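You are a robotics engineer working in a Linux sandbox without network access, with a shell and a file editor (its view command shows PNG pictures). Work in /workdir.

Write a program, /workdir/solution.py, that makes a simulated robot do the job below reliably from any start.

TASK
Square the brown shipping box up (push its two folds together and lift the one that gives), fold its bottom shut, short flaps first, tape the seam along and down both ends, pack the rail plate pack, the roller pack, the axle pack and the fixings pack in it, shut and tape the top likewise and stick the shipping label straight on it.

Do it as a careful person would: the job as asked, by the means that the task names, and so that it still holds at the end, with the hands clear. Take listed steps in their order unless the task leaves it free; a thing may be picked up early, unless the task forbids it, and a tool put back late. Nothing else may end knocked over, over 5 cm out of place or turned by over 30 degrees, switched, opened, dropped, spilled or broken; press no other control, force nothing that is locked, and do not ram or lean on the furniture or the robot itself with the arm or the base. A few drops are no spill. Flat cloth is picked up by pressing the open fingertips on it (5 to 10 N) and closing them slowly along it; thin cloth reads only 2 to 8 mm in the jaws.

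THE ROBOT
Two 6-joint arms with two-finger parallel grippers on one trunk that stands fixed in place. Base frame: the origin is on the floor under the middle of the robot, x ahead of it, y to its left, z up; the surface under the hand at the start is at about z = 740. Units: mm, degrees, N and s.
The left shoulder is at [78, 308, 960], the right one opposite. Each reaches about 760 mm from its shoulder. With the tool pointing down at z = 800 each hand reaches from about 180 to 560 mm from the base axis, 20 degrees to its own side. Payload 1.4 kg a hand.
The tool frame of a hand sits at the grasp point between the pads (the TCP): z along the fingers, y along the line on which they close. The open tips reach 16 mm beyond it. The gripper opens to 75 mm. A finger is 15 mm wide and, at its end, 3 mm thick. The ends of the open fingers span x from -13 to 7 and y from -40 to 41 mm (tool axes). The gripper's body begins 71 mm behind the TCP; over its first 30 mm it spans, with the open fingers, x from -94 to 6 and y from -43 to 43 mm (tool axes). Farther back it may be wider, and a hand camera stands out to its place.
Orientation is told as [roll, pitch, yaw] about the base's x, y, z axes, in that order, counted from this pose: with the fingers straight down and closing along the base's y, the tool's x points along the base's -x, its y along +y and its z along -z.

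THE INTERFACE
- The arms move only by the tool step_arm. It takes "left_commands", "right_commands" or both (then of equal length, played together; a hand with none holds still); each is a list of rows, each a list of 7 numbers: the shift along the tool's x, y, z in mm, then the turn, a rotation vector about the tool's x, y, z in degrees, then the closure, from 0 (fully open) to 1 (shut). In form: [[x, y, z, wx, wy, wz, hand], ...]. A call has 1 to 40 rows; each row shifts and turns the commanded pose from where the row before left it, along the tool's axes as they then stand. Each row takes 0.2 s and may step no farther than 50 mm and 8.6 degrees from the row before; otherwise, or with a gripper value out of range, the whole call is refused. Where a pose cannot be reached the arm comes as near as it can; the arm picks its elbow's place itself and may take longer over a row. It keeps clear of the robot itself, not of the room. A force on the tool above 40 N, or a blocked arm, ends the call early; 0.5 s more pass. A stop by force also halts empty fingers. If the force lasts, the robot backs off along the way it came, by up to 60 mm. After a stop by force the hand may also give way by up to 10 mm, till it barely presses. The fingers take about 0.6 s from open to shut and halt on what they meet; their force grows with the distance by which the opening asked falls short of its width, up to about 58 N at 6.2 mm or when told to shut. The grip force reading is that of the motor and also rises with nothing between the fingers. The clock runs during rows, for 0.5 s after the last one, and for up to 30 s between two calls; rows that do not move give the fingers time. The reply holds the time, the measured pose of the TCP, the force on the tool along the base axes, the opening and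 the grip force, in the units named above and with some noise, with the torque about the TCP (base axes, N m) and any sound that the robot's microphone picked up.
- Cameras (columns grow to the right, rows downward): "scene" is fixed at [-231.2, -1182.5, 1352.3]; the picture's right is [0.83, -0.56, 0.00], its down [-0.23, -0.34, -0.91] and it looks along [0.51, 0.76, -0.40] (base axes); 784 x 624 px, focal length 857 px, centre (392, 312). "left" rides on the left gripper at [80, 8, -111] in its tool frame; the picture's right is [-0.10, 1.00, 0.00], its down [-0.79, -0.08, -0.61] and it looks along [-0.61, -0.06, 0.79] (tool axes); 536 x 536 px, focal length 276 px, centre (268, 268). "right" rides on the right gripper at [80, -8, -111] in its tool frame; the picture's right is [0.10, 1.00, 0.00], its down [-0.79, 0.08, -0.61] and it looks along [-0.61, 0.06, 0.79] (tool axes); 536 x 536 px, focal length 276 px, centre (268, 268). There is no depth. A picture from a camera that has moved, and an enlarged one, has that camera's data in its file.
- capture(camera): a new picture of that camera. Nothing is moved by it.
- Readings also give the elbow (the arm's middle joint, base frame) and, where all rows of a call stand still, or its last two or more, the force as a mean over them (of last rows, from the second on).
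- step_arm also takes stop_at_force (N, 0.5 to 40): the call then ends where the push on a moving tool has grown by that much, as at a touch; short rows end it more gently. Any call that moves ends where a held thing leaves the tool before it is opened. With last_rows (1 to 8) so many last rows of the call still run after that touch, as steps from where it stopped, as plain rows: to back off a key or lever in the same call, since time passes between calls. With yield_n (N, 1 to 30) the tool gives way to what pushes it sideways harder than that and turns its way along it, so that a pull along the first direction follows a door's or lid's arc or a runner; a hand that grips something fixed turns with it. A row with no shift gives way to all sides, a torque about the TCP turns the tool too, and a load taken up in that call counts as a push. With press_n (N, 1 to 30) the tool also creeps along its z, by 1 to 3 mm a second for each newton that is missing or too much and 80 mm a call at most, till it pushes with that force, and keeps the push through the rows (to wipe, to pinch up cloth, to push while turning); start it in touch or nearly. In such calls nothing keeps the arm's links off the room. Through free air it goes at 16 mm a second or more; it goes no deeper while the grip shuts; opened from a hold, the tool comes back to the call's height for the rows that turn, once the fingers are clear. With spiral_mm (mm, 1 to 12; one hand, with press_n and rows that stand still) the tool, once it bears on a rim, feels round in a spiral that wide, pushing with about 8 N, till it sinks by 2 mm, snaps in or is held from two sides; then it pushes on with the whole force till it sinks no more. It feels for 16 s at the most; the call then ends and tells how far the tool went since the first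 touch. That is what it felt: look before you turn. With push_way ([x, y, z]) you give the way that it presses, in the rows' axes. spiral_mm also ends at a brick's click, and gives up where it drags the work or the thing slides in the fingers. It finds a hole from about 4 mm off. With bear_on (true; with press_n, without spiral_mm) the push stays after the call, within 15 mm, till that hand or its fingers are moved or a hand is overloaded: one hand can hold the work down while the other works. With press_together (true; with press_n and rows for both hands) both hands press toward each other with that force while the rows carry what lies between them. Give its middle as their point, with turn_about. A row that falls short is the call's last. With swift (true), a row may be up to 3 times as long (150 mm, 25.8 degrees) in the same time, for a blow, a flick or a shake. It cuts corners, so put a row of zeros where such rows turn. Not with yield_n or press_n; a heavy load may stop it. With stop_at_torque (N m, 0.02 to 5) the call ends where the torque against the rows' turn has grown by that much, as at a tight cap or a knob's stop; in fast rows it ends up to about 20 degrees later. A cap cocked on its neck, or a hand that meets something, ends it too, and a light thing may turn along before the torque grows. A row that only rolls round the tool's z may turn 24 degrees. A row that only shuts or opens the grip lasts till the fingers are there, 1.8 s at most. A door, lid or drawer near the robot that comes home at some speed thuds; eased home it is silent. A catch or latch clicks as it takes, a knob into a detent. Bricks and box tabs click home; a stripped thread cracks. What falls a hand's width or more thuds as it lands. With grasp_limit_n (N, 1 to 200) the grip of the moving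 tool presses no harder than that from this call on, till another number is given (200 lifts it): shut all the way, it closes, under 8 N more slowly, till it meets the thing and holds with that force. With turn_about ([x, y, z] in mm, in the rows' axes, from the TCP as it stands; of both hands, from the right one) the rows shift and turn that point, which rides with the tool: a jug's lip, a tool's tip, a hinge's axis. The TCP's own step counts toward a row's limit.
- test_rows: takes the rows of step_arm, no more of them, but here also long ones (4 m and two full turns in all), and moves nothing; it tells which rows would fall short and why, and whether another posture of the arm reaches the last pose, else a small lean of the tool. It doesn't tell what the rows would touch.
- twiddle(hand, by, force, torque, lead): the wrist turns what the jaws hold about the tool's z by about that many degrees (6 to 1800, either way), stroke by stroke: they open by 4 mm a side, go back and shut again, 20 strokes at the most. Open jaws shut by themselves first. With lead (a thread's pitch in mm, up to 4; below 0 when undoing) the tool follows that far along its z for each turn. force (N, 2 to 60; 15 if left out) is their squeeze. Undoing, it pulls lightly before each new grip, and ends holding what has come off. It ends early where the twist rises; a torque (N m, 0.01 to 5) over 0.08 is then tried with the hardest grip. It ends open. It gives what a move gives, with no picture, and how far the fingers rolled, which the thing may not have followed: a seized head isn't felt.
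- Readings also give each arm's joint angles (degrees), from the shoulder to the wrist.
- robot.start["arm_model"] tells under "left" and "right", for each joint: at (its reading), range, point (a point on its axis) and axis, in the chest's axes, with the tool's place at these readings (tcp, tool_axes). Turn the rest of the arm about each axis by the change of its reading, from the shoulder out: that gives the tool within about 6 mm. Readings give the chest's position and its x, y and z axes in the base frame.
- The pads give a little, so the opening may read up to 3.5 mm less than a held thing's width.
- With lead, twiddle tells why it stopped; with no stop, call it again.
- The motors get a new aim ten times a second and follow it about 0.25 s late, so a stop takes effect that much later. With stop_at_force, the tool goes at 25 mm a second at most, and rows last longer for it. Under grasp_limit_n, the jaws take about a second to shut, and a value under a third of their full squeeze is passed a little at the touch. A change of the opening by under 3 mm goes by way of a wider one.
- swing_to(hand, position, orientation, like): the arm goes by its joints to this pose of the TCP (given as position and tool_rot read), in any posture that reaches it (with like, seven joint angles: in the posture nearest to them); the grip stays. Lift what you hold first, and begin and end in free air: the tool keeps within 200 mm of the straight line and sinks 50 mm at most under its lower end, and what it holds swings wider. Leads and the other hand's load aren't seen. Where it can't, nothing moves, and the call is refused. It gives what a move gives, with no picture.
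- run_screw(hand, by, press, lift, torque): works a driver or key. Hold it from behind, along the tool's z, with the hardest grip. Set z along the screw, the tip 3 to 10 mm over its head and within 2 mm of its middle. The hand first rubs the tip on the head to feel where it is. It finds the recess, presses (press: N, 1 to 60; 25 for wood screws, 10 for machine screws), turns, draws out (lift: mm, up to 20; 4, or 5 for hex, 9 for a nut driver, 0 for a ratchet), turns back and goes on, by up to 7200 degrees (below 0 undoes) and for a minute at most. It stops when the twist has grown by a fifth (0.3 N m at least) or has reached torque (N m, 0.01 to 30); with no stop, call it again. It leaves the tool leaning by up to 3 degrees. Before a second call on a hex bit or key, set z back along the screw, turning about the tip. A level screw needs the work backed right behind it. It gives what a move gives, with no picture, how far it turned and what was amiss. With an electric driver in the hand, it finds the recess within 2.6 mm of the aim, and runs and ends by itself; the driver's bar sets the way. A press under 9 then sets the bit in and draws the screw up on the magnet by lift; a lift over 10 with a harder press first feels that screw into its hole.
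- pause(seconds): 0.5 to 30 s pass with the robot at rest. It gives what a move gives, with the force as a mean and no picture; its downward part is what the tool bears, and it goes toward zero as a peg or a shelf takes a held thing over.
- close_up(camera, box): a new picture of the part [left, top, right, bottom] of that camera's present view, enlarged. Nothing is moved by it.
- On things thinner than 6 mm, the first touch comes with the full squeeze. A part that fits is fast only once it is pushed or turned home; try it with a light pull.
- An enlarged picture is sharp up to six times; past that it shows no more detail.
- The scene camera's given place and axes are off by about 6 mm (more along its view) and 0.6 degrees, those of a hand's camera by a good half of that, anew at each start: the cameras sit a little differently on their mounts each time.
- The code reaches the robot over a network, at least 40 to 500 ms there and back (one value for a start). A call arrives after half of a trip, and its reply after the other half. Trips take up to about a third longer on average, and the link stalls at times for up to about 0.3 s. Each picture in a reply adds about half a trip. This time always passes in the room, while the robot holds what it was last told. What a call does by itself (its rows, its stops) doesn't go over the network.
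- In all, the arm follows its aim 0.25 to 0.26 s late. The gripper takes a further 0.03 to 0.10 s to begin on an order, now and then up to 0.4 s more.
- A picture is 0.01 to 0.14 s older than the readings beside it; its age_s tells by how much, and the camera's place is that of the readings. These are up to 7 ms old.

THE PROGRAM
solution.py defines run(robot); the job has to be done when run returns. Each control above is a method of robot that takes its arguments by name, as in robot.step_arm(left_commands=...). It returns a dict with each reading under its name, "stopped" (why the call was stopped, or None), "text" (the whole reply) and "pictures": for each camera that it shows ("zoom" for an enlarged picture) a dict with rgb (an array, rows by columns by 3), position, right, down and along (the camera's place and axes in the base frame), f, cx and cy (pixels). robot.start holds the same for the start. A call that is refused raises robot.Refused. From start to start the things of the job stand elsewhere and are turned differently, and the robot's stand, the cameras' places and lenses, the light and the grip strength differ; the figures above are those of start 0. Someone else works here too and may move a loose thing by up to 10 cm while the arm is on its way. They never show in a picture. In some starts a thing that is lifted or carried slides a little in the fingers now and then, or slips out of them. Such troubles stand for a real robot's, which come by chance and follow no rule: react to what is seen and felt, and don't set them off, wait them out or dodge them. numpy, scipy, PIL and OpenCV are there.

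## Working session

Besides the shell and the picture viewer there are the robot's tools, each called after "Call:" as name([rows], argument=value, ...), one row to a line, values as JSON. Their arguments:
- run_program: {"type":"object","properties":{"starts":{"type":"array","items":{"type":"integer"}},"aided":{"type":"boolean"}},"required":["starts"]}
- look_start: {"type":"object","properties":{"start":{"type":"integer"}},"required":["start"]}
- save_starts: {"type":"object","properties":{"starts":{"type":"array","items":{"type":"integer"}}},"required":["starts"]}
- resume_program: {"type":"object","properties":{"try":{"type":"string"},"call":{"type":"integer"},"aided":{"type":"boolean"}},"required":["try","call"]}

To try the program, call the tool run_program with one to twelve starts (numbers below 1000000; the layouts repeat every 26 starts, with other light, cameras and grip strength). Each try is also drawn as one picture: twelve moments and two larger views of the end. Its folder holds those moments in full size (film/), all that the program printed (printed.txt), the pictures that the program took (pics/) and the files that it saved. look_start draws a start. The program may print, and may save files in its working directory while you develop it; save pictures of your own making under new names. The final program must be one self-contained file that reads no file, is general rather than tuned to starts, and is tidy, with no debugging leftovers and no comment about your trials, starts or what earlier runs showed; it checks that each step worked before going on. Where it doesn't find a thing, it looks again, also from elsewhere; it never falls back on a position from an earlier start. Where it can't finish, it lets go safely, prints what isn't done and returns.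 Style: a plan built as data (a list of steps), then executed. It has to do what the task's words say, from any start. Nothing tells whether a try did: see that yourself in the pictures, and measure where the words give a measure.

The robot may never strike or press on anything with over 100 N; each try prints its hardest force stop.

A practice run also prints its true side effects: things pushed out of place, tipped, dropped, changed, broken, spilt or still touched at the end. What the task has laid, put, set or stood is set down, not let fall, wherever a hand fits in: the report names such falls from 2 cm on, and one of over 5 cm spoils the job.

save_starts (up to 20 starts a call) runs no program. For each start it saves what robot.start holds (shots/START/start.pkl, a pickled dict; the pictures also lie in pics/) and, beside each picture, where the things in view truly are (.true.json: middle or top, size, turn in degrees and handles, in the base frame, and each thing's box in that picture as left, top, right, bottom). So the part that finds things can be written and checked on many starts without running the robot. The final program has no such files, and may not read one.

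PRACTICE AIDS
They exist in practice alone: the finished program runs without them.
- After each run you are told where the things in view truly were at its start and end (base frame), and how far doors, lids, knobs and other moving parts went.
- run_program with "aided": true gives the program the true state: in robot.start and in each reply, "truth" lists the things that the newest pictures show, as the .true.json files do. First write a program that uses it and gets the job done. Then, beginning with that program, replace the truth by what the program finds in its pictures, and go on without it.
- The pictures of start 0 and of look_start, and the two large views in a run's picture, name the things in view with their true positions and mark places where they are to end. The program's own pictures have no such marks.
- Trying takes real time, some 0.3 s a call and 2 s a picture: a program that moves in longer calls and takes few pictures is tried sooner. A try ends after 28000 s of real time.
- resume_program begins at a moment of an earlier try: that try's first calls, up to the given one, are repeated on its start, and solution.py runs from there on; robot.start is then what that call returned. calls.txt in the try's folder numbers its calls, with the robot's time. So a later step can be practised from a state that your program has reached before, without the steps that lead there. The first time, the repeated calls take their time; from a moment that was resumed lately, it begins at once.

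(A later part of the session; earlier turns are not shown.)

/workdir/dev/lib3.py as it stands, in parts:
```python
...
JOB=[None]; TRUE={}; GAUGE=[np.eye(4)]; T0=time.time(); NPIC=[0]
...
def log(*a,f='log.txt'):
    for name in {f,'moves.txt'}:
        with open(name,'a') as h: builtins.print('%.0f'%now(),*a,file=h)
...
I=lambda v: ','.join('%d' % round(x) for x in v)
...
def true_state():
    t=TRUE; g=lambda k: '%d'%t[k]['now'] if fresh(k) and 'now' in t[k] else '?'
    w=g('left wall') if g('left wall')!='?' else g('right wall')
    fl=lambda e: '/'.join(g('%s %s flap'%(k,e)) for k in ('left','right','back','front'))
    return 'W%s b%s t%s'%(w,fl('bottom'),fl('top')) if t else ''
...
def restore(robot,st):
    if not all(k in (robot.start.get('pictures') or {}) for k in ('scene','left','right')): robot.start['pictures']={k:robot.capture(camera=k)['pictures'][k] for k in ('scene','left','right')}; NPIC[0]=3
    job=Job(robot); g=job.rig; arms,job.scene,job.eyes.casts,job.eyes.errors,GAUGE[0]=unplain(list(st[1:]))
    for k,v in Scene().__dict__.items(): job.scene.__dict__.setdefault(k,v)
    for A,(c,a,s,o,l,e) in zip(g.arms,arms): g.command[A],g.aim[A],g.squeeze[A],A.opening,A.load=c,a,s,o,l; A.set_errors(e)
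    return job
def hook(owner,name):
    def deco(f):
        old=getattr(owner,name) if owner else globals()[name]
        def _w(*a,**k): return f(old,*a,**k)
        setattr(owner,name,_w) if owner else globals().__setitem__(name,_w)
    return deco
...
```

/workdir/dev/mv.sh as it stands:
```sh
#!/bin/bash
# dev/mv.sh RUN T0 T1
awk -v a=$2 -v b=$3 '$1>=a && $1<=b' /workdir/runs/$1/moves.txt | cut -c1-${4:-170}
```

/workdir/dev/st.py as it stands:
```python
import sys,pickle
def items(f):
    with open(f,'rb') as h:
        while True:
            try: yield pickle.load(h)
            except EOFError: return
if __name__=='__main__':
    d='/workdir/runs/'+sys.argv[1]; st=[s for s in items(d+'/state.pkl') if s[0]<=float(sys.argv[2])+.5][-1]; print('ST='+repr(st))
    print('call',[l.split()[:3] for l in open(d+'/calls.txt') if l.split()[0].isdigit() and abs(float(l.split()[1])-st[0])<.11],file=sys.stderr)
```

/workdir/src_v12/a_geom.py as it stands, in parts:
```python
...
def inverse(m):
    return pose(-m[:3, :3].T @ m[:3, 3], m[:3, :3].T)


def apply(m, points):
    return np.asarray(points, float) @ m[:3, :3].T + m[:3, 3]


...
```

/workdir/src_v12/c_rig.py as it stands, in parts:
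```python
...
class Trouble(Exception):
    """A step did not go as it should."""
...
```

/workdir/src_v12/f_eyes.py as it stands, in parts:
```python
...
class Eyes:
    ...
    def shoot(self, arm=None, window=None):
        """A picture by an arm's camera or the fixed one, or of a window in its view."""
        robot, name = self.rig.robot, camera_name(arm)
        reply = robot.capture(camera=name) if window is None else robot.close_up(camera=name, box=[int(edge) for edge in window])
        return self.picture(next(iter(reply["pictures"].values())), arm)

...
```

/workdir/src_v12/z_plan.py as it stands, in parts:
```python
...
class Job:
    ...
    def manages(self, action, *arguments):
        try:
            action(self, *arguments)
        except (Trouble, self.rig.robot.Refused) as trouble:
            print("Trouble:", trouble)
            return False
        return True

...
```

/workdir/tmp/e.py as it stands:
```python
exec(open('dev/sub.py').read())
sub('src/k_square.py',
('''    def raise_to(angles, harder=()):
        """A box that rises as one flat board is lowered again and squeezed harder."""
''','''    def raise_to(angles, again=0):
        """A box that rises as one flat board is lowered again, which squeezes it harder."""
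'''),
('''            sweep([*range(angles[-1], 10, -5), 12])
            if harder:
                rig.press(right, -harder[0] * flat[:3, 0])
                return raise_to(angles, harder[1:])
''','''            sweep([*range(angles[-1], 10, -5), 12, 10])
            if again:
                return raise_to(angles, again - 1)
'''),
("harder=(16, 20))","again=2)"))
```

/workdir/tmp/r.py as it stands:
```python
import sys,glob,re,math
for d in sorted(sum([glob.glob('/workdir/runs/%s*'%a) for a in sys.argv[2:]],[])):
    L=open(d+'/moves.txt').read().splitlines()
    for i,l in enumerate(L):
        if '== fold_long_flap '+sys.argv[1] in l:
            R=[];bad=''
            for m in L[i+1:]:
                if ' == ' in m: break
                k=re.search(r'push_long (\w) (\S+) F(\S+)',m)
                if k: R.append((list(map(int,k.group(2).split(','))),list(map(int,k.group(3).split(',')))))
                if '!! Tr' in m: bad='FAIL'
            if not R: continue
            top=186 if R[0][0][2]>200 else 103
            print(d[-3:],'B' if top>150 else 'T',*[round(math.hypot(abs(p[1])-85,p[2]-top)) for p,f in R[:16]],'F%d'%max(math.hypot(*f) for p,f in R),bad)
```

```bash
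cd /workdir && cat src/c_rig.py src/d_things.py
```

```text
# ---------------------------------------------------------------- moving

class Trouble(Exception):
    """A step did not go as it should."""


def tip_at(point, axes, at=TIP):
    """The tool pose that has these axes and puts one of the tool's points at a place."""
    return pose(np.asarray(point, float) - axes @ at, axes)


def posture_room(arm, cases, opening, enough=-1e9):
    """The least room over cases of a tool pose, blocks and maybe the other arm's balls; the fingertips may touch."""
    least = 99.0
    for tool, blocks, *others in cases:
        balls, spare = arm.shape(tool, opening)
        room = clearances(balls, blocks)
        least = min(least, 2 * spare, room[FINGER_COUNT:ARM_COUNT].min(), 2 * room[8:FINGER_COUNT].min() + 18, 4 * room[4:8].min() + 40,
                    *(between(balls, other) - 10 for other in others))
        if least < enough:
            break
    return least


def best_posture(arm, cases, spans, opening=0.0, tries=100):
    """Seeks the numbers whose cases leave an arm ample room; spans holds the least, the usual and the most of each."""
    chance, (low, usual, high) = np.random.default_rng(0), np.array(spans, float).T

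    def merit(numbers, enough=-1e9):
        oddness = 4 * norm((numbers - usual) / (high - low))
        return min(30, posture_room(arm, cases(*numbers), opening, enough + oddness)) - oddness

    found = []
    for numbers in [usual] + sorted(chance.uniform(low, high, (tries, len(low))), key=lambda seed: -merit(seed, -40))[:2]:
        best = merit(numbers)
        for spread in np.linspace(0.16, 0.01, tries):
            trial = np.clip(numbers + (high - low) * chance.normal(0, spread, len(low)) * (chance.random(len(low)) < 0.6), low, high)
            gained = merit(trial, best)
            if gained > best:
                numbers, best = trial, gained
        found.append((numbers, best))
    return max(found, key=lambda pair: pair[1])


def choose(arm, cases, spans, opening=0.0, tries=100):
    numbers, room = best_posture(arm, cases, spans, opening, tries)
    if room < -8:
        raise Trouble("the %s arm has no room for this" % arm.side)
    return numbers


class Rig:
    """Moves the arms. Poses given to it and by it are true ones; it turns them into what the motors read."""

    def __init__(self, robot):
        self.robot, self.reply = robot, robot.pause(seconds=0.5)
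        self.left, self.right = self.arms = Arm("left"), Arm("right")
        self.command, self.aim, self.squeeze, self.adrift, self.chance = {}, {}, {}, set(), np.random.default_rng(0)
        for arm in self.arms:
            arm.opening = self.width(arm)
            self.squeeze[arm] = self.reply[arm.side + "_finger_force"] > 8
            self.take_over(arm)

    def other(self, arm):
        return self.right if arm is self.left else self.left

    def read(self, arm):
        roll, pitch, yaw = self.reply[arm.side + "_tool_rot"]
        return pose(self.reply[arm.side + "_position"], turn(EZ, yaw) @ turn(EY, pitch) @ turn(EX, roll) @ TOOL_DOWN)

    def at(self, arm):
        return arm.against_load(arm.true_pose(self.read(arm)), -FLEX)

    def tip(self, arm):
        return apply(self.at(arm), TIP)

    def force(self, arm):
        return vec(*self.reply[arm.side + "_wrist_force"])

    def width(self, arm):
        return self.reply[arm.side + "_width"]

    def take_over(self, arm):
        self.aim[arm] = self.at(arm)
        self.command[arm] = arm.against_load(self.read(arm), GIVE)

    def anchor(self, arm):
        """Rows count from the last command, which a stop leaves uncertain; a swing makes it known again."""
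        angles = Rotation.from_matrix(self.command[arm][:3, :3] @ TOOL_DOWN).as_euler("xyz", degrees=True)
        self.adrift.discard(arm)
        self.reply = self.robot.swing_to(hand=arm.side, position=self.command[arm][:3, 3].tolist(), orientation=angles.tolist(),
                                         like=self.reply[arm.side + "_joint angles"])

    def wait(self, seconds):
        self.reply = self.robot.pause(seconds=seconds)

    def rows(self, arm, poses):
        """Rows that lead an arm through poses, and the commands before and after each."""
        commands, rows = [self.command[arm]], []
        closure = 1.0 if self.squeeze[arm] else min(1.0, max(0.0, 1 - arm.opening / 75))
        for tool in poses:
            step = inverse(commands[-1]) @ arm.read_pose(arm.against_load(tool, GIVE + FLEX))
            six = np.append(step[:3, 3], to_rotvec(step[:3, :3]))
            six /= max(1.0, norm(six[:3]) / 49.5, norm(six[3:]) / 8.5)
            rows.append([float(value) for value in six] + [closure])
            commands.append(commands[-1] @ small_pose(six))
        return rows, commands

    def in_steps(self, paths, speed, spin):
        """The paths of the arms, cut into equally many rows."""
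        paths = {arm: [self.aim[arm]] + (path if isinstance(path, list) else [path]) for arm, path in paths.items()}
        length = max(len(path) for path in paths.values())
        paths = {arm: path + path[-1:] * (length - len(path)) for arm, path in paths.items()}
        fine = {arm: [] for arm in paths}
        for i in range(1, length):
            gaps = np.max([gap(path[i - 1], path[i]) for path in paths.values()], axis=0)
            count = max(1, math.ceil(max(gaps / (0.2 * speed, 0.2 * spin))))
            for arm, path in paths.items():
                fine[arm] += [blend(path[i - 1], path[i], (k + 1) / count) for k in range(count)]
        return fine

    def move(self, paths, speed=100.0, spin=30.0, rest=0, **options):
        """Leads arms along straight lines through poses; paths maps each arm to a pose or a list of them."""
        fine = {arm: path + path[-1:] * rest for arm, path in self.in_steps(paths, speed, spin).items()}
        for first in range(0, max(len(path) for path in fine.values()), 40):
            plans = {arm: self.rows(arm, path[first:first + 40]) for arm, path in fine.items()}
            self.reply = self.robot.step_arm(**{arm.side + "_commands": rows for arm, (rows, _) in plans.items()}, **options)
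            stop, short = self.reply["stopped"], re.search(r"out of reach.*?row (\d+)", self.reply["text"])
            for arm, (rows, commands) in plans.items():
                done = int(short[1]) if short else len(rows)
                self.command[arm], self.aim[arm] = commands[done], fine[arm][first + done - 1]
            for arm in self.arms if stop else ():
                if "(%s hand): the held thing left" % arm.side in stop:
                    arm.load = Load()
                self.take_over(arm)
            if stop or short:
                self.adrift.update(self.arms)
                raise Trouble(stop or "a pose was out of reach")

    def jaws(self, arm, opening, rest=2):
        arm.opening, self.squeeze[arm] = opening, False
        self.move({arm: self.aim[arm]}, rest=rest)

    def grip(self, arm, force):
        """Shuts the jaws on something and tells their width."""
        self.squeeze[arm] = True
        self.move({arm: self.aim[arm]}, rest=4, grasp_limit_n=force)
        arm.opening = self.width(arm)
        return arm.opening

    def settle(self, arm, goal):
        """Makes up for what a free hand trails by; returns that correction, to be put before later poses."""
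        trim = goal @ inverse(self.at(arm)) @ self.aim[arm] @ inverse(goal)
        if gap(trim @ goal, goal)[0] > 25:
            raise Trouble("a hand is held back by something")
        self.move({arm: trim @ goal}, speed=40, rest=1)
        return trim

    def room(self, arm, tool, blocks, others=None):
        """The least room that an arm has at a pose."""
        balls, spare = arm.shape(tool)
        room = min(4 * spare, clearances(balls, blocks).min())
        return room if others is None else min(room, between(balls, others) - 15)

    def route(self, arm, goal, blocks, margin=18.0):
        """Joint angles along a free way to a goal, or None."""
        others = self.other(arm).shape(self.at(self.other(arm)))[0]
        ends = [self.aim[arm], goal]
        rooms = [self.room(arm, end, blocks, others) for end in ends]
        if rooms[1] < -5:
            return None

        def roomy(tool):
            room = self.room(arm, tool, blocks, others)
            return room >= margin or any(room >= there - 3 + 0.15 * np.dot(gap(tool, end), (1, 2)) for end, there in zip(ends, rooms))

        def spread(a, b):
            return [a + (b - a) * share for share in np.linspace(0, 1, int(np.max(np.abs(b - a) * (3, 3, 3, 2, 2, 1)) / 7) + 2)[1:]]

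        def free(a, b):
            points = spread(a, b)
            return all(roomy(arm.tool(joints)) for joints in points[::-4] + points)

        def straightened(way):
            for i in range(len(way) - 2, 0, -1):
                if free(way[i - 1], way[i + 1]):
                    del way[i]
            return way[:1] + [joints for a, b in zip(way, way[1:]) for joints in spread(a, b)]

        trees, chance = [[[arm.joints(end)]] for end in ends], self.chance
        for attempt in range(-1, 240):
            side = attempt % 2
            way = trees[side][0]
            if attempt >= 0:
                way = trees[side][0 if attempt < 8 else chance.integers(len(trees[side]))]
                tool = arm.tool(way[-1])
                if attempt < 8:
                    step = arm.joints(shifted(tool, (60 * EZ, 130 * EZ, -70 * tool[:3, 2], 200 * EZ - 60 * EX)[attempt // 2]))
                else:
                    step = way[-1] + chance.uniform(0, 0.6) * (trees[1 - side][0][0] - way[-1]) + chance.normal(0, 18, 6) - (0, 10, 0, 0, 0, 0)
                if not free(way[-1], step):
                    continue
                way = way + [step]
                trees[side].append(way)
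            for rest in sorted(trees[1 - side], key=lambda other: norm(other[-1] - way[-1]))[:3]:
                if free(way[-1], rest[-1]):
                    return straightened(rest + way[::-1] if side else way + rest[::-1])
        return None

    def travel(self, arm, goal, blocks, opening=None):
        """Takes one arm through free air to a pose."""
        if opening is not None:
            arm.opening, self.squeeze[arm] = opening, False
        way = self.route(arm, goal, blocks) or self.route(arm, goal, blocks, margin=6.0)
        if way is None:
            raise Trouble("there is no free way for the %s arm" % arm.side)
        poses, row = [arm.tool(joints) for joints in way], (32, 6.5) if arm.load.weight else (46, 8)
        marks = np.cumsum([0] + [max(np.divide(gap(a, b), row)) + 1e-6 for a, b in zip(poses, poses[1:])])
        stops = np.append(np.linspace(0, marks[-1], math.ceil(marks[-1]) + 1)[1:-1], (max(0, marks[-1] - 0.3), marks[-1]))
        self.move({arm: [arm.tool(vec(*(np.interp(stop, marks, angles) for angles in np.transpose(way)))) for stop in stops]}, 247, 42.4, rest=1)
        if arm in self.adrift:
            self.anchor(arm)


# ---------------------------------------------------------------- the things

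CARD, FLAP = 3.5, 85.0
HALF_LENGTH, HALF_WIDTH, HALF_DEPTH = 120.0, 85.0, 50.7  # from the box's middle to its creases
END_WALL = HALF_LENGTH + CARD
# A flap: the way its wall faces, that wall's distance from the middle, half the flap's width, and how much lower it is creased.
FLAPS = {"left": (180, HALF_LENGTH, 82, CARD), "right": (0, HALF_LENGTH, 82, CARD),
         "far": (90, HALF_WIDTH, 117, 0), "near": (-90, HALF_WIDTH, 117, 0)}
SHORT_REST, LONG_REST = 90.0, 53.0  # where creased flaps spring back to
FOLDS = [(0, 0, 0), (SHORT_REST, 0, 0), (SHORT_REST, LONG_REST, 0), (SHORT_REST, LONG_REST, LONG_REST), (SHORT_REST, 90, 90)]
FLAT_ENDS = (-HALF_LENGTH - 2, HALF_LENGTH + 2 * HALF_WIDTH)
PACKS = {"rail plate": vec(155, 43, 28), "roller": vec(82, 44, 30), "axle": vec(74, 40, 22), "fixings": vec(70, 46, 34)}
LABEL, LABEL_HEIGHT = vec(114, 76), 75.0
GUN_HEIGHT, HUB = 29.0, vec(-103, 62, 25)
GUN_OVER = pose((0, 72, 0), turn(EX, 180))  # half a turn about its handle
GUN_BALLS = np.array([(0, 0, 15, 13), (0, 0, -15, 13), (-35, 15, 0, 28), (-80, 60, 0, 32), (-104, 85, 0, 32),
                      (-128, 60, 0, 32), (-104, 35, 0, 32), (-230, 36, 0, 18), (-275, 36, 0, 18)], float)


def face_up(frame):
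    return frame[2, 2] > 0.5


class Box:
    """The box. Its frame lies on the table under its middle, x along it to the right and y away from the robot.

    Turns counts how often it has been rolled away from the robot by a quarter turn. The upper flaps are those on top or,
    while it lies on a wall, those toward the robot; 0 is open and 90 shut. Skew is how far its walls fall short of square.
    """

    def __init__(self, frame, turns=0, upper=None, lower=None, skew=0.0):
        self.frame, self.turns, self.lying, self.skew = frame, turns, turns % 2 == 0, skew
        self.upper, self.lower = dict(upper or dict.fromkeys(FLAPS, 0.0)), dict(lower or dict.fromkeys(FLAPS, 0.0))

    def moved(self, frame, tumbled=False):
        if tumbled and not self.lying:
            return Box(frame, self.turns + 1, self.lower, self.upper, -self.skew)
        return Box(frame, self.turns + tumbled, self.upper, self.lower, self.skew)

    def folded(self, short, far, near):
        return Box(self.frame, self.turns, dict(left=short, right=short, far=far, near=near), self.lower, self.skew)

    @property
    def height(self):
        return HALF_WIDTH * cos(self.skew) + CARD if self.lying else HALF_DEPTH + (1.5 if self.lower["near"] > 45 else FLAP)

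    @property
    def top(self):
        return self.height + HALF_DEPTH + CARD

    @property
    def middle(self):
        return self.frame @ pose(self.height * EZ, turn(EX, 90 * self.lying))

    @property
    def base(self):
        """The frame under the wall on which it lies."""
        return self.frame @ pose(-HALF_WIDTH * sin(self.skew) * EX)

    def flap(self, name, angle, lower=False):
        """The frame of a flap: on its crease, with x out of its outer face and z toward its edge."""
        facing, distance, _, drop = FLAPS[name]
        end = self.middle @ pose(rot=turn(EX, 180 * lower)) @ pose((HALF_DEPTH - drop) * EZ, turn(EZ, facing))
        skewed = turn(EZ, self.skew if lower else -self.skew)
        return end @ (pose(distance * EX, skewed) if drop else pose(distance * skewed @ EX)) @ pose(rot=turn(EY, -angle))

    def blocks(self, **angles):
        blocks = []
        for name, (_, _, half, drop) in FLAPS.items():
            blocks.append(block(self.flap(name, 0), (0, -half - 3, drop - 2 * HALF_DEPTH), (CARD, half + 3, drop)))
            for frame in (self.flap(name, angles.get(name, self.upper[name])), self.flap(name, self.lower[name], lower=True)):
                blocks.append(block(frame, (0, -half, 0), (CARD, half, FLAP)))
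        return blocks

    def hull(self):
        """Balls of no size all over it, in the frame of its middle."""
        local = apply(inverse(self.middle), np.vstack(corners(self.blocks())))
        return speckle(block(np.eye(4), local.min(axis=0), local.max(axis=0)))


def tube(base, angle):
    """The box lying on a wall, with its short walls raised by an angle."""
    return Box(base @ pose(HALF_WIDTH * cos(angle) * EX), skew=90 - max(angle, 2))


class Scene:
    """Where the things were last seen or put.

    Doubts are other states in which the box may have been left; handled packs have been gripped since they were last seen.
    A pack's frame is its middle, with x along it; the gun's is its roller, with x toward the nose and y toward the blade;
    the feeder's lies under its label, with x along that; the instruction board's is the middle of its foot.
    """

    def __init__(self):
        self.front_edge = self.left_edge = self.box = self.box_home = self.gun = self.gun_home = self.feeder = self.board = None
        self.packs, self.doubts, self.handled = {}, [], set()

    @property
    def table(self):
        """Which part of a map is the table."""
        return (MAP_X > self.front_edge) & (MAP_Y < self.left_edge)

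    def fixtures(self):
        return [block(self.feeder, (-34, -60, 0), (86, 60, LABEL_HEIGHT)),
                block(self.board @ pose(rot=turn(EY, 27)), (-3, -215, -60), (170, 215, 305))]

    def blocks(self, *without):
        """What stands in the arms' way."""
        things = {"table": [TABLE_BLOCK], "fixtures": STAND_BLOCKS + self.fixtures(),
                  "label": [block(self.feeder, (*-LABEL / 2, 0), (*LABEL / 2, LABEL_HEIGHT + 1))],
                  **{name: [(frame, PACKS[name] / 2)] for name, frame in self.packs.items()}}
        if self.gun is not None:
            things["gun"] = [block(self.gun, (-160, -12, -GUN_HEIGHT), (12, 114, GUN_HEIGHT)), block(self.gun, (-290, 26, -16), (-160, 46, 16))]
        if self.box is not None:
            things["box"] = self.box.blocks()
        return [each for name, blocks in things.items() if name not in without for each in blocks]
```

```bash
cd /workdir && grep -n "fold_long_flap near" runs/078_start133/log.txt runs/078_start138/log.txt runs/078_start130/log.txt runs/078_start143/log.txt; awk '$1>=275 && $1<=470' runs/078_start133/log.txt | cut -c1-150 | head -70
```

```text
runs/078_start133/log.txt:43:377 == fold_long_flap near (565)
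runs/078_start133/log.txt:52:408 == fold_long_flap near (597)
runs/078_start133/log.txt:61:430 == fold_long_flap near (620)
runs/078_start133/log.txt:70:452 == fold_long_flap near (647)
runs/078_start133/log.txt:151:1003 == fold_long_flap near (1264)
runs/078_start138/log.txt:38:383 == fold_long_flap near (554)
runs/078_start138/log.txt:47:420 == fold_long_flap near (588)
runs/078_start138/log.txt:56:461 == fold_long_flap near (624)
runs/078_start138/log.txt:136:964 == fold_long_flap near (1185)
runs/078_start130/log.txt:38:406 == fold_long_flap near (554)
runs/078_start130/log.txt:53:472 == fold_long_flap near (614)
runs/078_start130/log.txt:62:510 == fold_long_flap near (658)
runs/078_start130/log.txt:123:1031 == fold_long_flap near (1235)
runs/078_start143/log.txt:30:314 == fold_long_flap near (470)
runs/078_start143/log.txt:105:857 == fold_long_flap near (1015)
277   box 2 T1 335,-30,-91 s-3 0,0,0,0  q0.31/29.0 
277 == fold_short_flaps (482)
289   box 3 T1 334,-17,-90 s-1 0,0,0,0  q0.85/1.3 
312   box 3 T1 334,-14,-91 s0 90,90,0,0  q0.79/1.2 
312 == set_box_askew 25.0 (512)
324   box 2 T1 335,-20,-90 s0 90,90,0,0  q0.90/2.1 
335   box 2 T1 385,-159,-51 s0 90,90,0,0  q0.85/2.0 
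335 == fold_long_flap far (532)
345   box 2 T1 385,-154,-52 s0 90,90,0,0  q0.96/3.3 
377   box 2 T1 386,-154,-52 s0 90,90,54,0  q0.75/3.3 
377 == fold_long_flap near (565)
384   box 2 T1 388,-153,-52 s1 90,90,54,0  q0.97/1.6 
402 !! Trouble: the near flap does not fold @fold_long_flap>push_long_flap
402 == let_go (587)
402 == ease_off 0 (587)
408 == look_again (590)
408   box 3 T1 396,-145,-50 s1 90,90,52,0  q0.55/1.3 
408 == see_gun (595)
408   gun 3 624,-610,6  q0.98/2.2
408 == fold_long_flap near (597)
419   box 2 T1 398,-143,-51 s1 90,90,53,0  q0.87/1.6 
424 !! Trouble: the near flap does not fold @fold_long_flap>push_long_flap
424 == let_go (611)
424 == ease_off 0 (611)
430 == look_again (614)
430   box 3 T1 388,-150,-49 s1 90,90,52,0  q0.55/1.3 
430 == see_gun (618)
430   gun 3 624,-610,6  q0.98/2.2
430 == fold_long_flap near (620)
440   box 2 T1 390,-148,-49 s1 90,90,53,0  q0.85/1.6 
446 !! Trouble: the near flap does not fold @fold_long_flap>push_long_flap
446 == let_go (632)
446 == ease_off 0 (632)
452 == look_again (636)
452   box 3 T1 379,-154,-47 s1 90,90,52,35  q0.53/1.3 
452 == see_gun (643)
452   gun 3 624,-610,6  q0.98/2.2
452 == fold_long_flap near (647)
463   box 2 T1 382,-153,-47 s1 90,90,53,34  q0.93/1.6 
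```

```bash
cd /workdir && dev/mv.sh 078_start133 384 403 200; dev/mv.sh 078_start133 419 425 200;  echo; dev/mv.sh 078_start138 390 416 200
```

```text
384 travel R -26,-119,251 F0,-2,-1 
384   box 2 T1 388,-153,-52 s1 90,90,54,0  q0.97/1.6 
386 push_long R -29,-95,257 F0,-1,0 L -21,96,157 F1,1,-1 
388 push_long R -28,-76,260 F-1,-5,-1 L -21,92,159 F0,3,0 
389 push_long R -27,-64,250 F0,-4,1 L -20,104,158 F-1,3,0 
390 push_long R -27,-63,249 F-1,-6,2 L -21,99,157 F-2,4,-1 
391 push_long R -27,-62,246 F-1,-7,4 L -21,99,157 F0,7,-1 
392 push_long R -27,-60,244 F1,-9,5 L -21,98,156 F-3,7,-1 
393 push_long R -27,-60,244 F1,-9,6 L -21,96,156 F-2,8,-2 
394 push_long R -27,-60,244 F0,-10,5 L -21,96,157 F-2,9,-1 
395 push_long R -27,-58,243 F0,-10,8 L -21,96,157 F0,11,0 
396 push_long R -25,-55,239 F0,-11,6 L -21,95,157 F-2,12,0 
397 push_long R -23,-52,230 F1,-10,7 L -21,96,157 F-2,11,0 
398 push_long R -23,-54,214 F-1,-13,4 L -21,94,157 F-2,8,0 
400 push_long R -23,-51,199 F0,-8,10 L -22,97,158 F0,7,0 
402 push_long R -23,-52,286 F-1,-2,-2 L -19,103,158 F0,1,0 
402 !! Trouble: the near flap does not fold @fold_long_flap>push_long_flap
402 == let_go (587)
402 == ease_off 0 (587)
403 ease_off L -20,103,155 F1,1,0 R -22,-53,288 F-1,0,-1 
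419 travel R -26,-119,252 F1,1,0 
419   box 2 T1 398,-143,-51 s1 90,90,53,0  q0.87/1.6 
421 push_long R -29,-95,257 F2,0,1 L -19,98,155 F1,1,0 
422 push_long R -23,-64,264 F-1,0,-1 L -23,79,161 F-1,0,0 
424 push_long R -22,-46,285 F-1,-1,-1 L -18,112,159 F2,0,0 
424 !! Trouble: the near flap does not fold @fold_long_flap>push_long_flap
424 == let_go (611)
424 == ease_off 0 (611)
425 ease_off L -20,111,155 F2,0,0 R -21,-45,285 F0,0,-2 

390 travel R -28,-119,249 F-1,0,0 
390   box 2 T1 392,-155,-52 s1 90,90,54,0  q0.97/1.6 
392 push_long R -30,-96,257 F-1,-1,-1 L -17,97,159 F1,1,0 
393 push_long R -29,-77,259 F0,-5,1 L -16,93,160 F1,2,-1 
394 push_long R -29,-63,250 F0,-4,1 L -19,102,158 F4,6,-1 
395 push_long R -29,-64,242 F0,-5,2 L -20,101,156 F-1,4,-1 
396 push_long R -29,-66,240 F0,-9,3 L -20,98,156 F-2,7,-1 
397 push_long R -29,-67,238 F2,-8,5 L -20,97,156 F0,9,0 
398 push_long R -29,-67,238 F1,-9,6 L -20,96,156 F-5,7,-3 
399 push_long R -29,-66,238 F0,-10,5 L -20,96,156 F-3,9,-2 
400 push_long R -29,-65,238 F0,-12,6 L -20,96,156 F0,12,-2 
401 push_long R -29,-65,237 F0,-13,6 L -20,95,156 F-2,12,-1 
402 push_long R -28,-63,236 F-1,-13,8 L -19,96,157 F3,16,-1 
403 push_long R -29,-63,235 F0,-13,9 L -20,97,156 F0,13,-1 
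404 push_long R -29,-64,233 F0,-13,8 L -19,97,156 F0,14,-2 
405 push_long R -28,-64,233 F0,-14,9 L -19,97,156 F0,14,-2 
406 push_long R -28,-64,233 F0,-14,8 L -19,97,156 F-1,13,-2 
407 push_long R -28,-64,233 F-1,-14,6 L -19,97,156 F-1,13,-1 
408 push_long R -28,-64,233 F-1,-14,7 L -19,97,156 F-2,13,-2 
409 push_long R -28,-64,233 F0,-14,8 L -19,97,156 F-2,13,-1 
410 push_long R -28,-64,233 F-1,-13,8 L -19,97,156 F-2,13,-1 
411 push_long R -28,-64,233 F-1,-15,9 L -19,97,156 F-1,13,-2 
412 push_long R -28,-64,233 F-1,-13,8 L -19,97,156 F-1,13,-2 
414 push_long R -30,-66,284 F-2,-2,-2 L -18,100,156 F-1,0,0 
414 !! Trouble: the near flap does not fold @fold_long_flap>push_long_flap
414 == let_go (579)
414 == ease_off 0 (579)
415 ease_off L -15,101,160 F-1,0,-1 R -30,-66,283 F-1,-2,-2 
```

```bash
cd /workdir && python3 tmp/r.py far 078 | cut -c1-200; dev/mv.sh 078_start138 428 456 200;  dev/mv.sh 078_start143 320 336 200; dev/mv.sh 078_start138 970 992 200
```

```text
130 B 64 63 63 62 62 62 62 63 64 62 F8 
130 T 63 62 60 61 61 61 60 61 65 63 62 F10 
131 B 63 61 62 61 61 62 60 66 67 65 63 F8 
133 B 64 61 61 62 62 61 59 66 67 65 F8 
133 T 62 61 60 61 61 61 61 62 64 61 F8 
135 B 66 63 63 63 63 63 63 72 69 68 F8 
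135 T 65 62 62 62 62 62 64 71 69 67 F8 
136 B 65 63 62 63 63 62 62 70 67 65 F9 
136 T 65 62 61 61 61 61 61 66 68 65 F8 
138 B 66 65 63 64 64 64 65 70 68 F7 
138 T 64 61 60 60 60 60 60 66 67 65 F7 
139 B 66 64 64 64 64 64 65 70 69 67 F7 
139 T 63 60 59 59 59 59 59 60 67 65 F7 FAIL
139 T 54 58 58 57 F3 
140 B 66 65 64 64 64 64 63 70 68 66 F7 
140 T 65 61 60 59 59 60 60 65 64 63 F7 
143 B 66 63 63 65 65 64 64 71 69 67 F8 
143 T 65 62 62 62 62 61 65 70 68 66 F8 
144 B 64 62 62 64 63 63 63 73 71 F7 
144 T 67 64 62 62 62 62 62 66 67 65 F8 
149 B 66 63 63 63 64 64 63 68 66 64 F8 
149 T 64 63 64 63 63 64 62 63 65 63 F7 
150 B 66 65 64 65 66 64 71 70 69 65 F8 
150 T 65 63 62 62 62 61 67 70 69 F8 
428 travel L -19,128,163 F-1,0,0 
430 travel R -26,-120,250 F1,1,1 
430   box 2 T1 408,-163,-46 s0 90,90,53,0  q0.98/1.6 
432 push_long R -28,-96,258 F0,-1,0 L -17,97,158 F1,1,0 
434 push_long R -30,-76,260 F-1,-4,1 L -17,92,159 F1,3,0 
435 push_long R -28,-62,249 F0,-2,0 L -19,102,156 F0,3,-1 
436 push_long R -29,-62,246 F0,-7,2 L -19,101,155 F3,4,-2 
437 push_long R -29,-64,244 F0,-9,4 L -19,97,155 F-1,7,-1 
438 push_long R -29,-60,242 F2,-8,6 L -20,99,154 F0,8,-2 
439 push_long R -28,-63,242 F-1,-11,5 L -20,96,154 F-2,9,-2 
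440 push_long R -28,-62,242 F0,-11,6 L -20,96,154 F2,10,0 
441 push_long R -28,-61,241 F1,-11,8 L -20,96,154 F-1,12,-2 
442 push_long R -28,-60,240 F1,-13,8 L -20,96,155 F-1,13,-3 
443 push_long R -28,-59,239 F-1,-13,9 L -19,96,155 F2,13,0 
444 push_long R -28,-59,239 F0,-13,9 L -20,97,155 F2,13,-1 
445 push_long R -28,-59,238 F0,-12,9 L -20,97,154 F1,13,-1 
446 push_long R -28,-59,236 F0,-13,9 L -20,97,154 F2,12,-1 
447 push_long R -28,-59,236 F1,-13,8 L -19,97,154 F-1,14,-1 
448 push_long R -28,-58,235 F0,-14,9 L -19,97,154 F2,14,-1 
449 push_long R -28,-57,233 F1,-13,10 L -20,97,154 F1,11,-1 
450 push_long R -28,-58,231 F0,-13,9 L -20,97,154 F1,12,-2 
451 push_long R -28,-57,228 F3,-10,11 L -19,97,154 F2,11,-1 
452 push_long R -28,-56,225 F-1,-13,9 L -20,96,154 F1,11,0 
453 push_long R -27,-55,219 F0,-13,10 L -20,95,155 F2,10,0 
455 push_long R -27,-56,285 F-1,-1,-1 L -16,101,158 F0,0,-1 
455 !! Trouble: the near flap does not fold @fold_long_flap>push_long_flap
455 == let_go (617)
455 == ease_off 0 (617)
456 ease_off L -16,102,158 F0,0,0 R -26,-57,285 F0,-1,0 
320 travel L -19,127,160 F-2,-1,0 
322 travel R -29,-119,248 F-1,-1,-1 
322   box 2 T1 401,-159,-50 s1 90,90,54,0  q0.97/1.5 
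324 push_long R -29,-96,257 F0,-1,0 L -19,98,158 F1,0,0 
325 push_long R -29,-79,258 F0,-3,1 L -20,93,160 F0,4,0 
326 push_long R -28,-69,248 F1,-4,1 L -20,101,160 F0,4,-1 
327 push_long R -27,-67,247 F-1,-7,2 L -19,97,160 F0,5,0 
328 push_long R -27,-62,245 F0,-8,4 L -19,96,160 F1,6,0 
329 push_long R -27,-55,240 F1,-7,3 L -19,97,160 F-1,5,-1 
330 push_long R -27,-49,231 F0,-6,3 L -19,97,161 F-1,5,0 
332 push_long R -27,-42,220 F0,-7,3 L -19,98,160 F-3,3,-1 
333 push_long R -27,-36,207 F0,-4,5 L -18,98,161 F0,5,1 
334 push_long R -26,-30,188 F-1,-5,6 L -16,101,163 F-1,1,0 
335 fold_long R -25,-34,187 F-1,-3,10 L -16,99,164 F-2,0,-1 
975 travel R -22,-118,168 F1,0,0 
975   box 2 T3 380,-158,-56 s-3 90,90,53,0  q0.96/1.8 
977 push_long R -23,-96,173 F-1,-2,1 L -26,98,75 F2,1,-1 
978 push_long R -24,-82,172 F-1,-5,1 L -27,90,77 F0,3,0 
979 push_long R -25,-75,163 F0,-6,2 L -27,97,77 F-1,1,0 
980 push_long R -25,-72,162 F2,-7,3 L -27,96,77 F-4,3,0 
981 push_long R -25,-67,160 F0,-8,4 L -27,96,78 F-1,5,-1 
982 push_long R -25,-60,157 F0,-8,4 L -27,96,78 F1,5,0 
983 push_long R -25,-55,155 F-1,-6,4 L -27,96,78 F-1,5,0 
984 push_long R -24,-50,151 F-2,-6,4 L -27,97,78 F-1,5,-1 
985 push_long R -23,-44,145 F-2,-5,5 L -27,97,78 F-1,5,0 
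986 push_long R -23,-37,137 F-3,-5,4 L -27,97,78 F-1,4,0 
987 push_long R -24,-32,125 F-1,-3,6 L -27,98,78 F-1,3,1 
989 push_long R -23,-30,107 F-2,-3,6 L -27,98,78 F1,2,0 
989 fold_long R -23,-31,106 F-2,-2,10 L -26,99,75 F2,2,-1 
```

```bash
cd /workdir && cat dev/exp.sh; cat dev/lib3.py; grep -h "== fold_long_flap near" runs/078_start135/log.txt runs/078_start139/log.txt
```

```text
#!/bin/bash
# usage: dev/exp.sh [TRY TIME] < extra code   (when resuming: defines ST and prints the call number)
cd /workdir; cat > dev/cur_exp.py; ( cat src/[a-z]_*.py dev/lib3.py; [ -n "$1" ] && python3 dev/st.py $1 $2; cat dev/cur_exp.py ) > solution.py; python3 -c "import solution" && echo built


# ---- dev harness
import pickle, time, builtins, sys, traceback
np.set_printoptions(precision=1, suppress=True, linewidth=170)
JOB=[None]; TRUE={}; GAUGE=[np.eye(4)]; T0=time.time(); NPIC=[0]
def now(): return JOB[0].rig.reply['time'] if JOB[0] else 0
def log(*a,f='log.txt'):
    for name in {f,'moves.txt'}:
        with open(name,'a') as h: builtins.print('%.0f'%now(),*a,file=h)
def print(*a):
    tb=sys.exc_info()[2]; log('!!',*a,'@'+'>'.join(x.name for x in traceback.extract_tb(tb)[1:] if x.name[0]!='_') if tb else '')
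I=lambda v: ','.join('%d' % round(x) for x in v)
def things(t):
    if isinstance(t, dict): t = t.get('things', t)
    return {x['name'].replace('brown shipping box ', ''): x for x in t or []}
def note_truth(r):
    for k,v in things(r.get('truth')).items(): TRUE[k]=dict(v,at=now())
def fresh(k): return k in TRUE and TRUE[k]['at']>=now()-.01
def true_state():
    t=TRUE; g=lambda k: '%d'%t[k]['now'] if fresh(k) and 'now' in t[k] else '?'
    w=g('left wall') if g('left wall')!='?' else g('right wall')
    fl=lambda e: '/'.join(g('%s %s flap'%(k,e)) for k in ('left','right','back','front'))
    return 'W%s b%s t%s'%(w,fl('bottom'),fl('top')) if t else ''
def true_middle():
    t=TRUE
    for a,b in (('left wall','right wall'),('brown shipping box','back wall')):
        if fresh(a) and fresh(b):
            yaw=heading(np.subtract(t['right wall']['centre'],t['left wall']['centre'])) if a=='left wall' else t['brown shipping box']['yaw']
            return flat_pose(*np.add(t[a]['centre'],t[b]['centre'])/2,wrap(yaw+80,180)-80)
def true_roll():
    for s in SIDES:
        if fresh(s+' wall') and fresh(s+' top flap') and TRUE[s+' top flap']['now']<20:
            d=np.subtract(TRUE[s+' top flap']['centre'],TRUE[s+' wall']['centre']); return ['r%d'%(round(heading((-np.sign(d[0])*-norm(d[:2]),-d[2]))/2)*2%360)]
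    return []
def true_frame(k): return flat_pose(*TRUE[k]['centre'],TRUE[k]['yaw']) if fresh(k) else None
def err(mine,true,per=360):
    if true is None or mine is None: return ''
    d=place_of(GAUGE[0]@mine)-place_of(true); return 'err %s'%I([d[0],d[1],wrap(d[2],per)])
def plain(o):
    if isinstance(o,np.ndarray): return ('np',o.tolist())
    if isinstance(o,(Box,Scene,Load)): return (type(o).__name__,plain(o.__dict__))
    if isinstance(o,Picture): return ('Picture',plain(dict(index=o.index,cast=o.cast,camera=o.camera,balls=o.balls.round(1),side=camera_name(o.arm),errors=o.arm.errors if o.arm else 0)))
    if isinstance(o,dict): return {k:plain(v) for k,v in o.items()}
    if isinstance(o,(list,tuple)): return [plain(v) for v in o]
    return o.item() if isinstance(o,np.generic) else o
def unplain(o):
    if isinstance(o,tuple):
        if o[0]=='np': return np.array(o[1]) if o[1]!=[] else np.zeros((0,4))
        if o[0]=='Picture': return load_picture(unplain(o[1]))
        x=object.__new__(globals()[o[0]]); x.__dict__.update(unplain(o[1])); return x
    if isinstance(o,dict): return {k:unplain(v) for k,v in o.items()}
    return [unplain(v) for v in o] if isinstance(o,list) else o
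def record(f,*item):
    with open(f,'ab') as h: pickle.dump((now(),*plain(item)),h)
def save_state(job):
    g=job.rig; record('state.pkl',[[g.command[A],g.aim[A],g.squeeze[A],A.opening,A.load,A.errors] for A in g.arms],job.scene,job.eyes.casts,job.eyes.errors,GAUGE[0])
def restore(robot,st):
    if not all(k in (robot.start.get('pictures') or {}) for k in ('scene','left','right')): robot.start['pictures']={k:robot.capture(camera=k)['pictures'][k] for k in ('scene','left','right')}; NPIC[0]=3
    job=Job(robot); g=job.rig; arms,job.scene,job.eyes.casts,job.eyes.errors,GAUGE[0]=unplain(list(st[1:]))
    for k,v in Scene().__dict__.items(): job.scene.__dict__.setdefault(k,v)
    for A,(c,a,s,o,l,e) in zip(g.arms,arms): g.command[A],g.aim[A],g.squeeze[A],A.opening,A.load=c,a,s,o,l; A.set_errors(e)
    return job
def hook(owner,name):
    def deco(f):
        old=getattr(owner,name) if owner else globals()[name]
        def _w(*a,**k): return f(old,*a,**k)
        setattr(owner,name,_w) if owner else globals().__setitem__(name,_w)
    return deco
@hook(Job,'__init__')
def _h(old,job,robot): old(job,robot); JOB[0]=job; note_truth(robot.start)
@hook(Job,'manages')
def _h(old,job,action,*a):
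    log('==',action.__name__,*[x for x in a if not isinstance(x,list)],'(%d)'%(time.time()-T0))
    try: return old(job,action,*a)
    except Exception: log('CRASH',traceback.format_exc()[-900:]); raise
@hook(Picture,'balance')
def _h(old,p,cast): old(p,cast); p.cast=np.array(cast)
@hook(Eyes,'shoot')
def _h(old,eyes,*a):
    robot=eyes.rig.robot
    class Spy:
        def __getattr__(s,k):
            def call(**kw): r=getattr(robot,k)(**kw); note_truth(r); return r
            return call
    eyes.rig.robot=Spy()
    try: p=old(eyes,*a)
    finally: eyes.rig.robot=robot
    p.index=NPIC[0]; NPIC[0]+=1; return p
@hook(Rig,'move')
def _h(old,g,paths,*a,**k):
    f=sys._getframe(2); tag=f.f_code.co_name[:9]
    try: old(g,paths,*a,**k)
    finally:
        note_truth(g.reply); job=JOB[0]; save_state(job); s=job.scene; F=s.box.frame if s.box is not None else np.eye(4)
        if tag in('square_bo','squeeze'): F=s.box.base
        snd=[l for l in g.reply['text'].splitlines() if 'heard' in l.lower()]; m=true_middle()
        full=true_state().split()+true_roll()+([I([*(inverse(GAUGE[0])@m)[:3,3],place_of(m)[2]])] if m is not None else []); st=' '.join(w for w in full if w not in getattr(log,'st',())); log.st=full
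        log(tag,*['%s %s F%s'%(A.side[0].upper(),I(apply(inverse(F),g.tip(A) if A.load.name!='gun' else (g.at(A)@inverse(A.load.grip))[:3,3])),I(F[:3,:3].T@g.force(A))) for A in paths],'| '+st if st else '',*snd,f='moves.txt')
        if 'out of reach' in g.reply['text']: log('!! text',[l for l in g.reply['text'].splitlines() if 'out of reach' in l][0][:250])
        if any(w in ' '.join(snd) for w in ('thud','crack')): log('!! sound',tag,*snd)
LAST=[None]
@hook(None,'fit')
def _h(old,*a,**k): LAST[0]=r=old(*a,**k); return r
Q=lambda: 'q%.2f/%.1f'%(LAST[0][1],max(LAST[0][2][:3]))
@hook(None,'calibrate')
def _h(old,eyes,pictures,*a):
    record('vision.pkl','calibrate',pictures); F=old(eyes,pictures,*a); T=true_frame('brown shipping box')
    if F is not None and T is not None: GAUGE[0]=pose(level(apply(T,85*EX)-apply(F,85*EX)))
    log('calibrated',Q(),I(GAUGE[0][:2,3]),*[I(a.errors[3:7]) for a in eyes.rig.arms]); return F
def finder(name,say):
    @hook(None,name)
    def _h(old,*a):
        record('vision.pkl',name,*a); r=old(*a); log(' ',name[5:] if 'find' in name else name,len(a[0]) if isinstance(a[0],list) else '',*(['NONE',Q(),[x for x in a if isinstance(x,str)]] if r is None else say(r,*a))); return r
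finder('find_pack',lambda r,p,name,*a:(name[:4],I(place_of(r)),err(r,true_frame(name+' pack'),180),Q()))
finder('find_gun',lambda r,*a:(I(place_of(r)),err(r@pose((-139,52,0)),true_frame('red tape gun')),Q()))
finder('find_feeder',lambda r,*a:(I(place_of(r)),err(r@pose(rot=turn(EZ,-90)),true_frame('shipping label')),Q()))
finder('find_box',lambda r,*a:('T%d'%r.turns,I(place_of(r.frame)),'s%d'%r.skew,I(r.upper.values()),err(r.frame,true_middle()),Q(),true_state()))
finder('find_in_hand',lambda r,p,name,s,grip:(name[:4],I(r[:3,3]-grip[:3,3]),I(to_rotvec(grip[:3,:3].T@r[:3,:3]))))
finder('taped',lambda r,*a:(r,))
@hook(None,'fit_on_table')
def _h(old,pics,colour,solids,guesses,*a,**k):
    r=old(pics,colour,solids,guesses,*a,**k); who=sys._getframe(2).f_code.co_name
    if who in('centre_in_box','<lambda>'):
        record('vision.pkl','fit_on_table',pics,colour,solids,guesses,*a); log('  lies',colour[:4],'NONE' if r is None else I(place_of(inverse(guesses[0])@r)),Q(),*(['true',np.round(place_of(inverse(true_middle())@true_frame(colour+' pack'))[:2]-STACKS[colour][:2],1)] if colour in STACKS and fresh(colour+' pack') and true_middle() is not None else []))
    return r
@hook(None,'find_board')
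def _h(old,table,flat): r=old(table,flat); log('  board',I(place_of(r)),'edges',I(find_table_edges(table))); return r
@hook(None,'choose')
def _h(old,arm,*a,**k):
    p,r=best_posture(arm,*a,**k); log('  choose',arm.side,round(r),I(p),f='log.txt' if r<5 else 'moves.txt')
    if r<-8: raise Trouble("the %s arm has no room for this" % arm.side)
    return p
@hook(None,'plan_pinning')
def _h(old,job,box,tries):
    r=old(job,box,tries)
    if tries>100: log('  pin',round(r[1]),I(r[0]))
    return r
def steps(job,first,last=99):
    for text,*step in PLAN[first:last]:
        if not job.gets_through(*step): log('!! FAILED',text); return False
    log('DONE'); return True
def explain(g,arm,goal,blocks):
    out=[]; o=g.other(arm).shape(g.at(g.other(arm)))[0]
    for e in (g.aim[arm],goal):
        b,sp=arm.shape(e); c=clearances(b,blocks); k=int(c.argmin()); B=min(blocks,key=lambda x:clearances(b[k:k+1],[x])[0])
        out.append('[q%s spare%d ball%d:%d vs %s other%d]'%(I(arm.joints(e)-arm.errors[:6]),sp,k,c[k],I(B[1]),between(b,o)))
    return ' '.join(out)
@hook(Rig,'travel')
def _h(old,g,arm,goal,blocks,*a):
    try: old(g,arm,goal,blocks,*a)
    except Trouble as t:
        if 'free way' in str(t): log('!! why',explain(g,arm,goal,blocks))
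        raise
430 == fold_long_flap near (551)
469 == fold_long_flap near (585)
1046 == fold_long_flap near (1207)
426 == fold_long_flap near (574)
465 == fold_long_flap near (617)
1012 == fold_long_flap near (1235)
```

```bash
cd /workdir && dev/exp.sh 078_start138 383 <<'E'
@hook(None,'on_flap')
def _h(old,rig,box,arm,name):
    r=old(rig,box,arm,name); job=JOB[0]; _h.n=N[0]=N[0]+1
    if N[0] in (1,3,5,8,12):
        job.eyes.shoot(None); job.eyes.shoot(rig.left); job.eyes.shoot(rig.right)
        F=inverse(GAUGE[0]@box.frame)
        log('TRUTH',I(r),true_state(),*['%s:%s'%(k[:11],I(apply(F,TRUE[k]['centre']))) for k in TRUE if ('wall' in k or k=='brown shipping box' or 'bottom flap' in k) and 'centre' in TRUE[k]],*['%s=%s'%(k[:8],TRUE[k].get('now')) for k in TRUE if 'now' in TRUE[k]])
    if N[0]==12: raise Trouble('enough')
    return r
N=[0]
def run(robot):
    job=restore(robot,ST)
    job.manages(fold_long_flap,'near')
E
```

```text
builtcall [['171', '382.7', 's'], ['172', '382.8', 's']]
```

Call:
resume_program(try="078_start138", call=172, aided=true)

```text
start 138: the program crashed; ended at 395 s after 10 calls; force stops 0; side effects: order back is still touched; order front bottom is still touched; picture: runs/079_start138/film.png
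truly, at the start (base frame, mm): brown shipping box middle [404.0, -243.0, 742.0], turned -83.0 degrees; rail plate pack middle [313.0, 127.0, 754.0], turned 159.0 degrees; brown shipping box inside top [360.0, -248.0, 828.0], turned -83.0 degrees; roller pack middle [460.0, 74.0, 755.0], turned -85.0 degrees; axle pack middle [342.0, -18.0, 751.0], turned 143.0 degrees; fixings pack middle [447.0, 243.0, 757.0], turned 100.0 degrees; shipping label middle [559.0, 5.0, 815.0], turned -98.0 degrees; brown shipping box left bottom flap middle [311.0, -218.0, 749.0], turned to 0.0 degrees (shut 90.0, open 0.0); brown shipping box front bottom flap middle [311.0, -254.0, 742.0], turned to 0.0 degrees (shut 90.0, open 0.0); brown shipping box left wall middle [400.0, -208.0, 749.0], turned to 2.0 degrees (shut 90.0, open 0.0); brown shipping box back bottom flap middle [330.0, -422.0, 752.0], turned to 0.0 degrees (shut 90.0, open 0.0); brown shipping box left top flap middle [490.0, -198.0, 749.0], turned to 0.0 degrees (shut 90.0, open 0.0); brown shipping box front top flap middle [498.0, -232.0, 742.0], turned to 0.0 degrees (shut 90.0, open 0.0); brown shipping box back wall middle [424.0, -412.0, 752.0], turned to 178.0 degrees (shut 90.0, open 0.0); label feeder middle [585.0, 1.0, 777.0], turned -98.0 degrees; brown shipping box right bottom flap middle [338.0, -457.0, 745.0], turned to -0.0 degrees (shut 90.0, open 0.0)
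truly, at the end (base frame, mm): brown shipping box middle [316.0, -209.0, 879.0], turned -51.0 degrees; rail plate pack middle [372.0, 352.0, 754.0], turned -171.0 degrees; brown shipping box inside top [384.0, -154.0, 922.0], turned -51.0 degrees; roller pack middle [357.0, 264.0, 755.0], turned -8.0 degrees; axle pack middle [510.0, 351.0, 751.0], turned -174.0 degrees; fixings pack middle [447.0, 243.0, 757.0], turned 100.0 degrees; shipping label middle [559.0, 5.0, 815.0], turned -98.0 degrees; brown shipping box front bottom flap middle [322.0, -203.0, 972.0], turned to 9.3 degrees (shut 90.0, open 0.0); brown shipping box back wall middle [456.0, -105.0, 876.0], turned to 92.3 degrees (shut 90.0, open 0.0); brown shipping box back bottom flap middle [429.0, -126.0, 953.0], turned to 53.3 degrees (shut 90.0, open 0.0); brown shipping box left bottom flap middle [336.0, -96.0, 922.0], turned to 93.7 degrees (shut 90.0, open 0.0); brown shipping box back top flap middle [455.0, -106.0, 783.0], turned to -0.4 degrees (shut 90.0, open 0.0); brown shipping box left wall middle [310.0, -62.0, 878.0], turned to 87.7 degrees (shut 90.0, open 0.0); brown shipping box right bottom flap middle [437.0, -217.0, 922.0], turned to 93.7 degrees (shut 90.0, open 0.0); brown shipping box right wall middle [462.0, -252.0, 878.0], turned to 87.7 degrees (shut 90.0, open 0.0); brown shipping box left top flap middle [309.0, -62.0, 788.0], turned to -0.0 degrees (shut 90.0, open 0.0)
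truly, parts that move: brown shipping box left bottom flap turns from 90 (shut) to 0 (open) degrees: 0 at the start, 0 to 154 on the way, 93.7 at the end; brown shipping box front bottom flap turns from 90 (shut) to 0 (open) degrees: 0 at the start, -1.1 to 9.3 on the way, 9.3 at the end; brown shipping box left wall turns from 90 (shut) to 0 (open) degrees: 2 at the start, 2 to 132.8 on the way, 87.7 at the end; brown shipping box back bottom flap turns from 90 (shut) to 0 (open) degrees: 0 at the start, -1.3 to 90.4 on the way, 53.3 at the end; brown shipping box left top flap turns from 90 (shut) to 0 (open) degrees: 0 at the start, 0 to 0 on the way, -0 at the end; brown shipping box front top flap turns from 90 (shut) to 0 (open) degrees: 0 at the start, -0.1 to 1.3 on the way, 0.8 at the end; brown shipping box back wall turns from 90 (shut) to 0 (open) degrees: 178 at the start, 47.2 to 178 on the way, 92.3 at the end; brown shipping box right bottom flap turns from 90 (shut) to 0 (open) degrees: -0 at the start, -0 to 153.9 on the way, 93.7 at the end
Traceback (most recent call last):
  File "solution.py", line 2741, in run
    job.manages(fold_long_flap,'near')
    ~~~~~~~~~~~^^^^^^^^^^^^^^^^^^^^^^^
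  File "solution.py", line 2640, in _w
    def _w(*a,**k): return f(old,*a,**k)
                           ~^^^^^^^^^^^^
  File "solution.py", line 2648, in _h
    try: return old(job,action,*a)
                ~~~^^^^^^^^^^^^^^^
  File "solution.py", line 2551, in manages
    action(self, *arguments)
    ~~~~~~^^^^^^^^^^^^^^^^^^
  File "solution.py", line 1946, in fold_long_flap
    push_long_flap(job, arm, name, way, *bracing(0))
    ~~~~~~~~~~~~~~^^^^^^^^^^^^^^^^^^^^^^^^^^^^^^^^^^
  File "solution.py", line 1926, in push_long_flap
    before, (angle, radius) = angle, on_flap(rig, box, arm, name)
                                     ~~~~~~~^^^^^^^^^^^^^^^^^^^^^
  File "solution.py", line 2640, in _w
    def _w(*a,**k): return f(old,*a,**k)
                           ~^^^^^^^^^^^^
  File "solution.py", line 2731, in _h
    r=old(rig,box,arm,name); job=JOB[0]; _h.n=N[0]=N[0]+1
                                         ^^^^
AttributeError: 'NoneType' object has no attribute 'n' and no __dict__ for setting new attributes
```

```bash
cd /workdir && sed 's/_h.n=N\[0\]=/N[0]=/' dev/cur_exp.py > tmp/e.py && dev/exp.sh 078_start138 383 < tmp/e.py
```

```text
builtcall [['171', '382.7', 's'], ['172', '382.8', 's']]
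```

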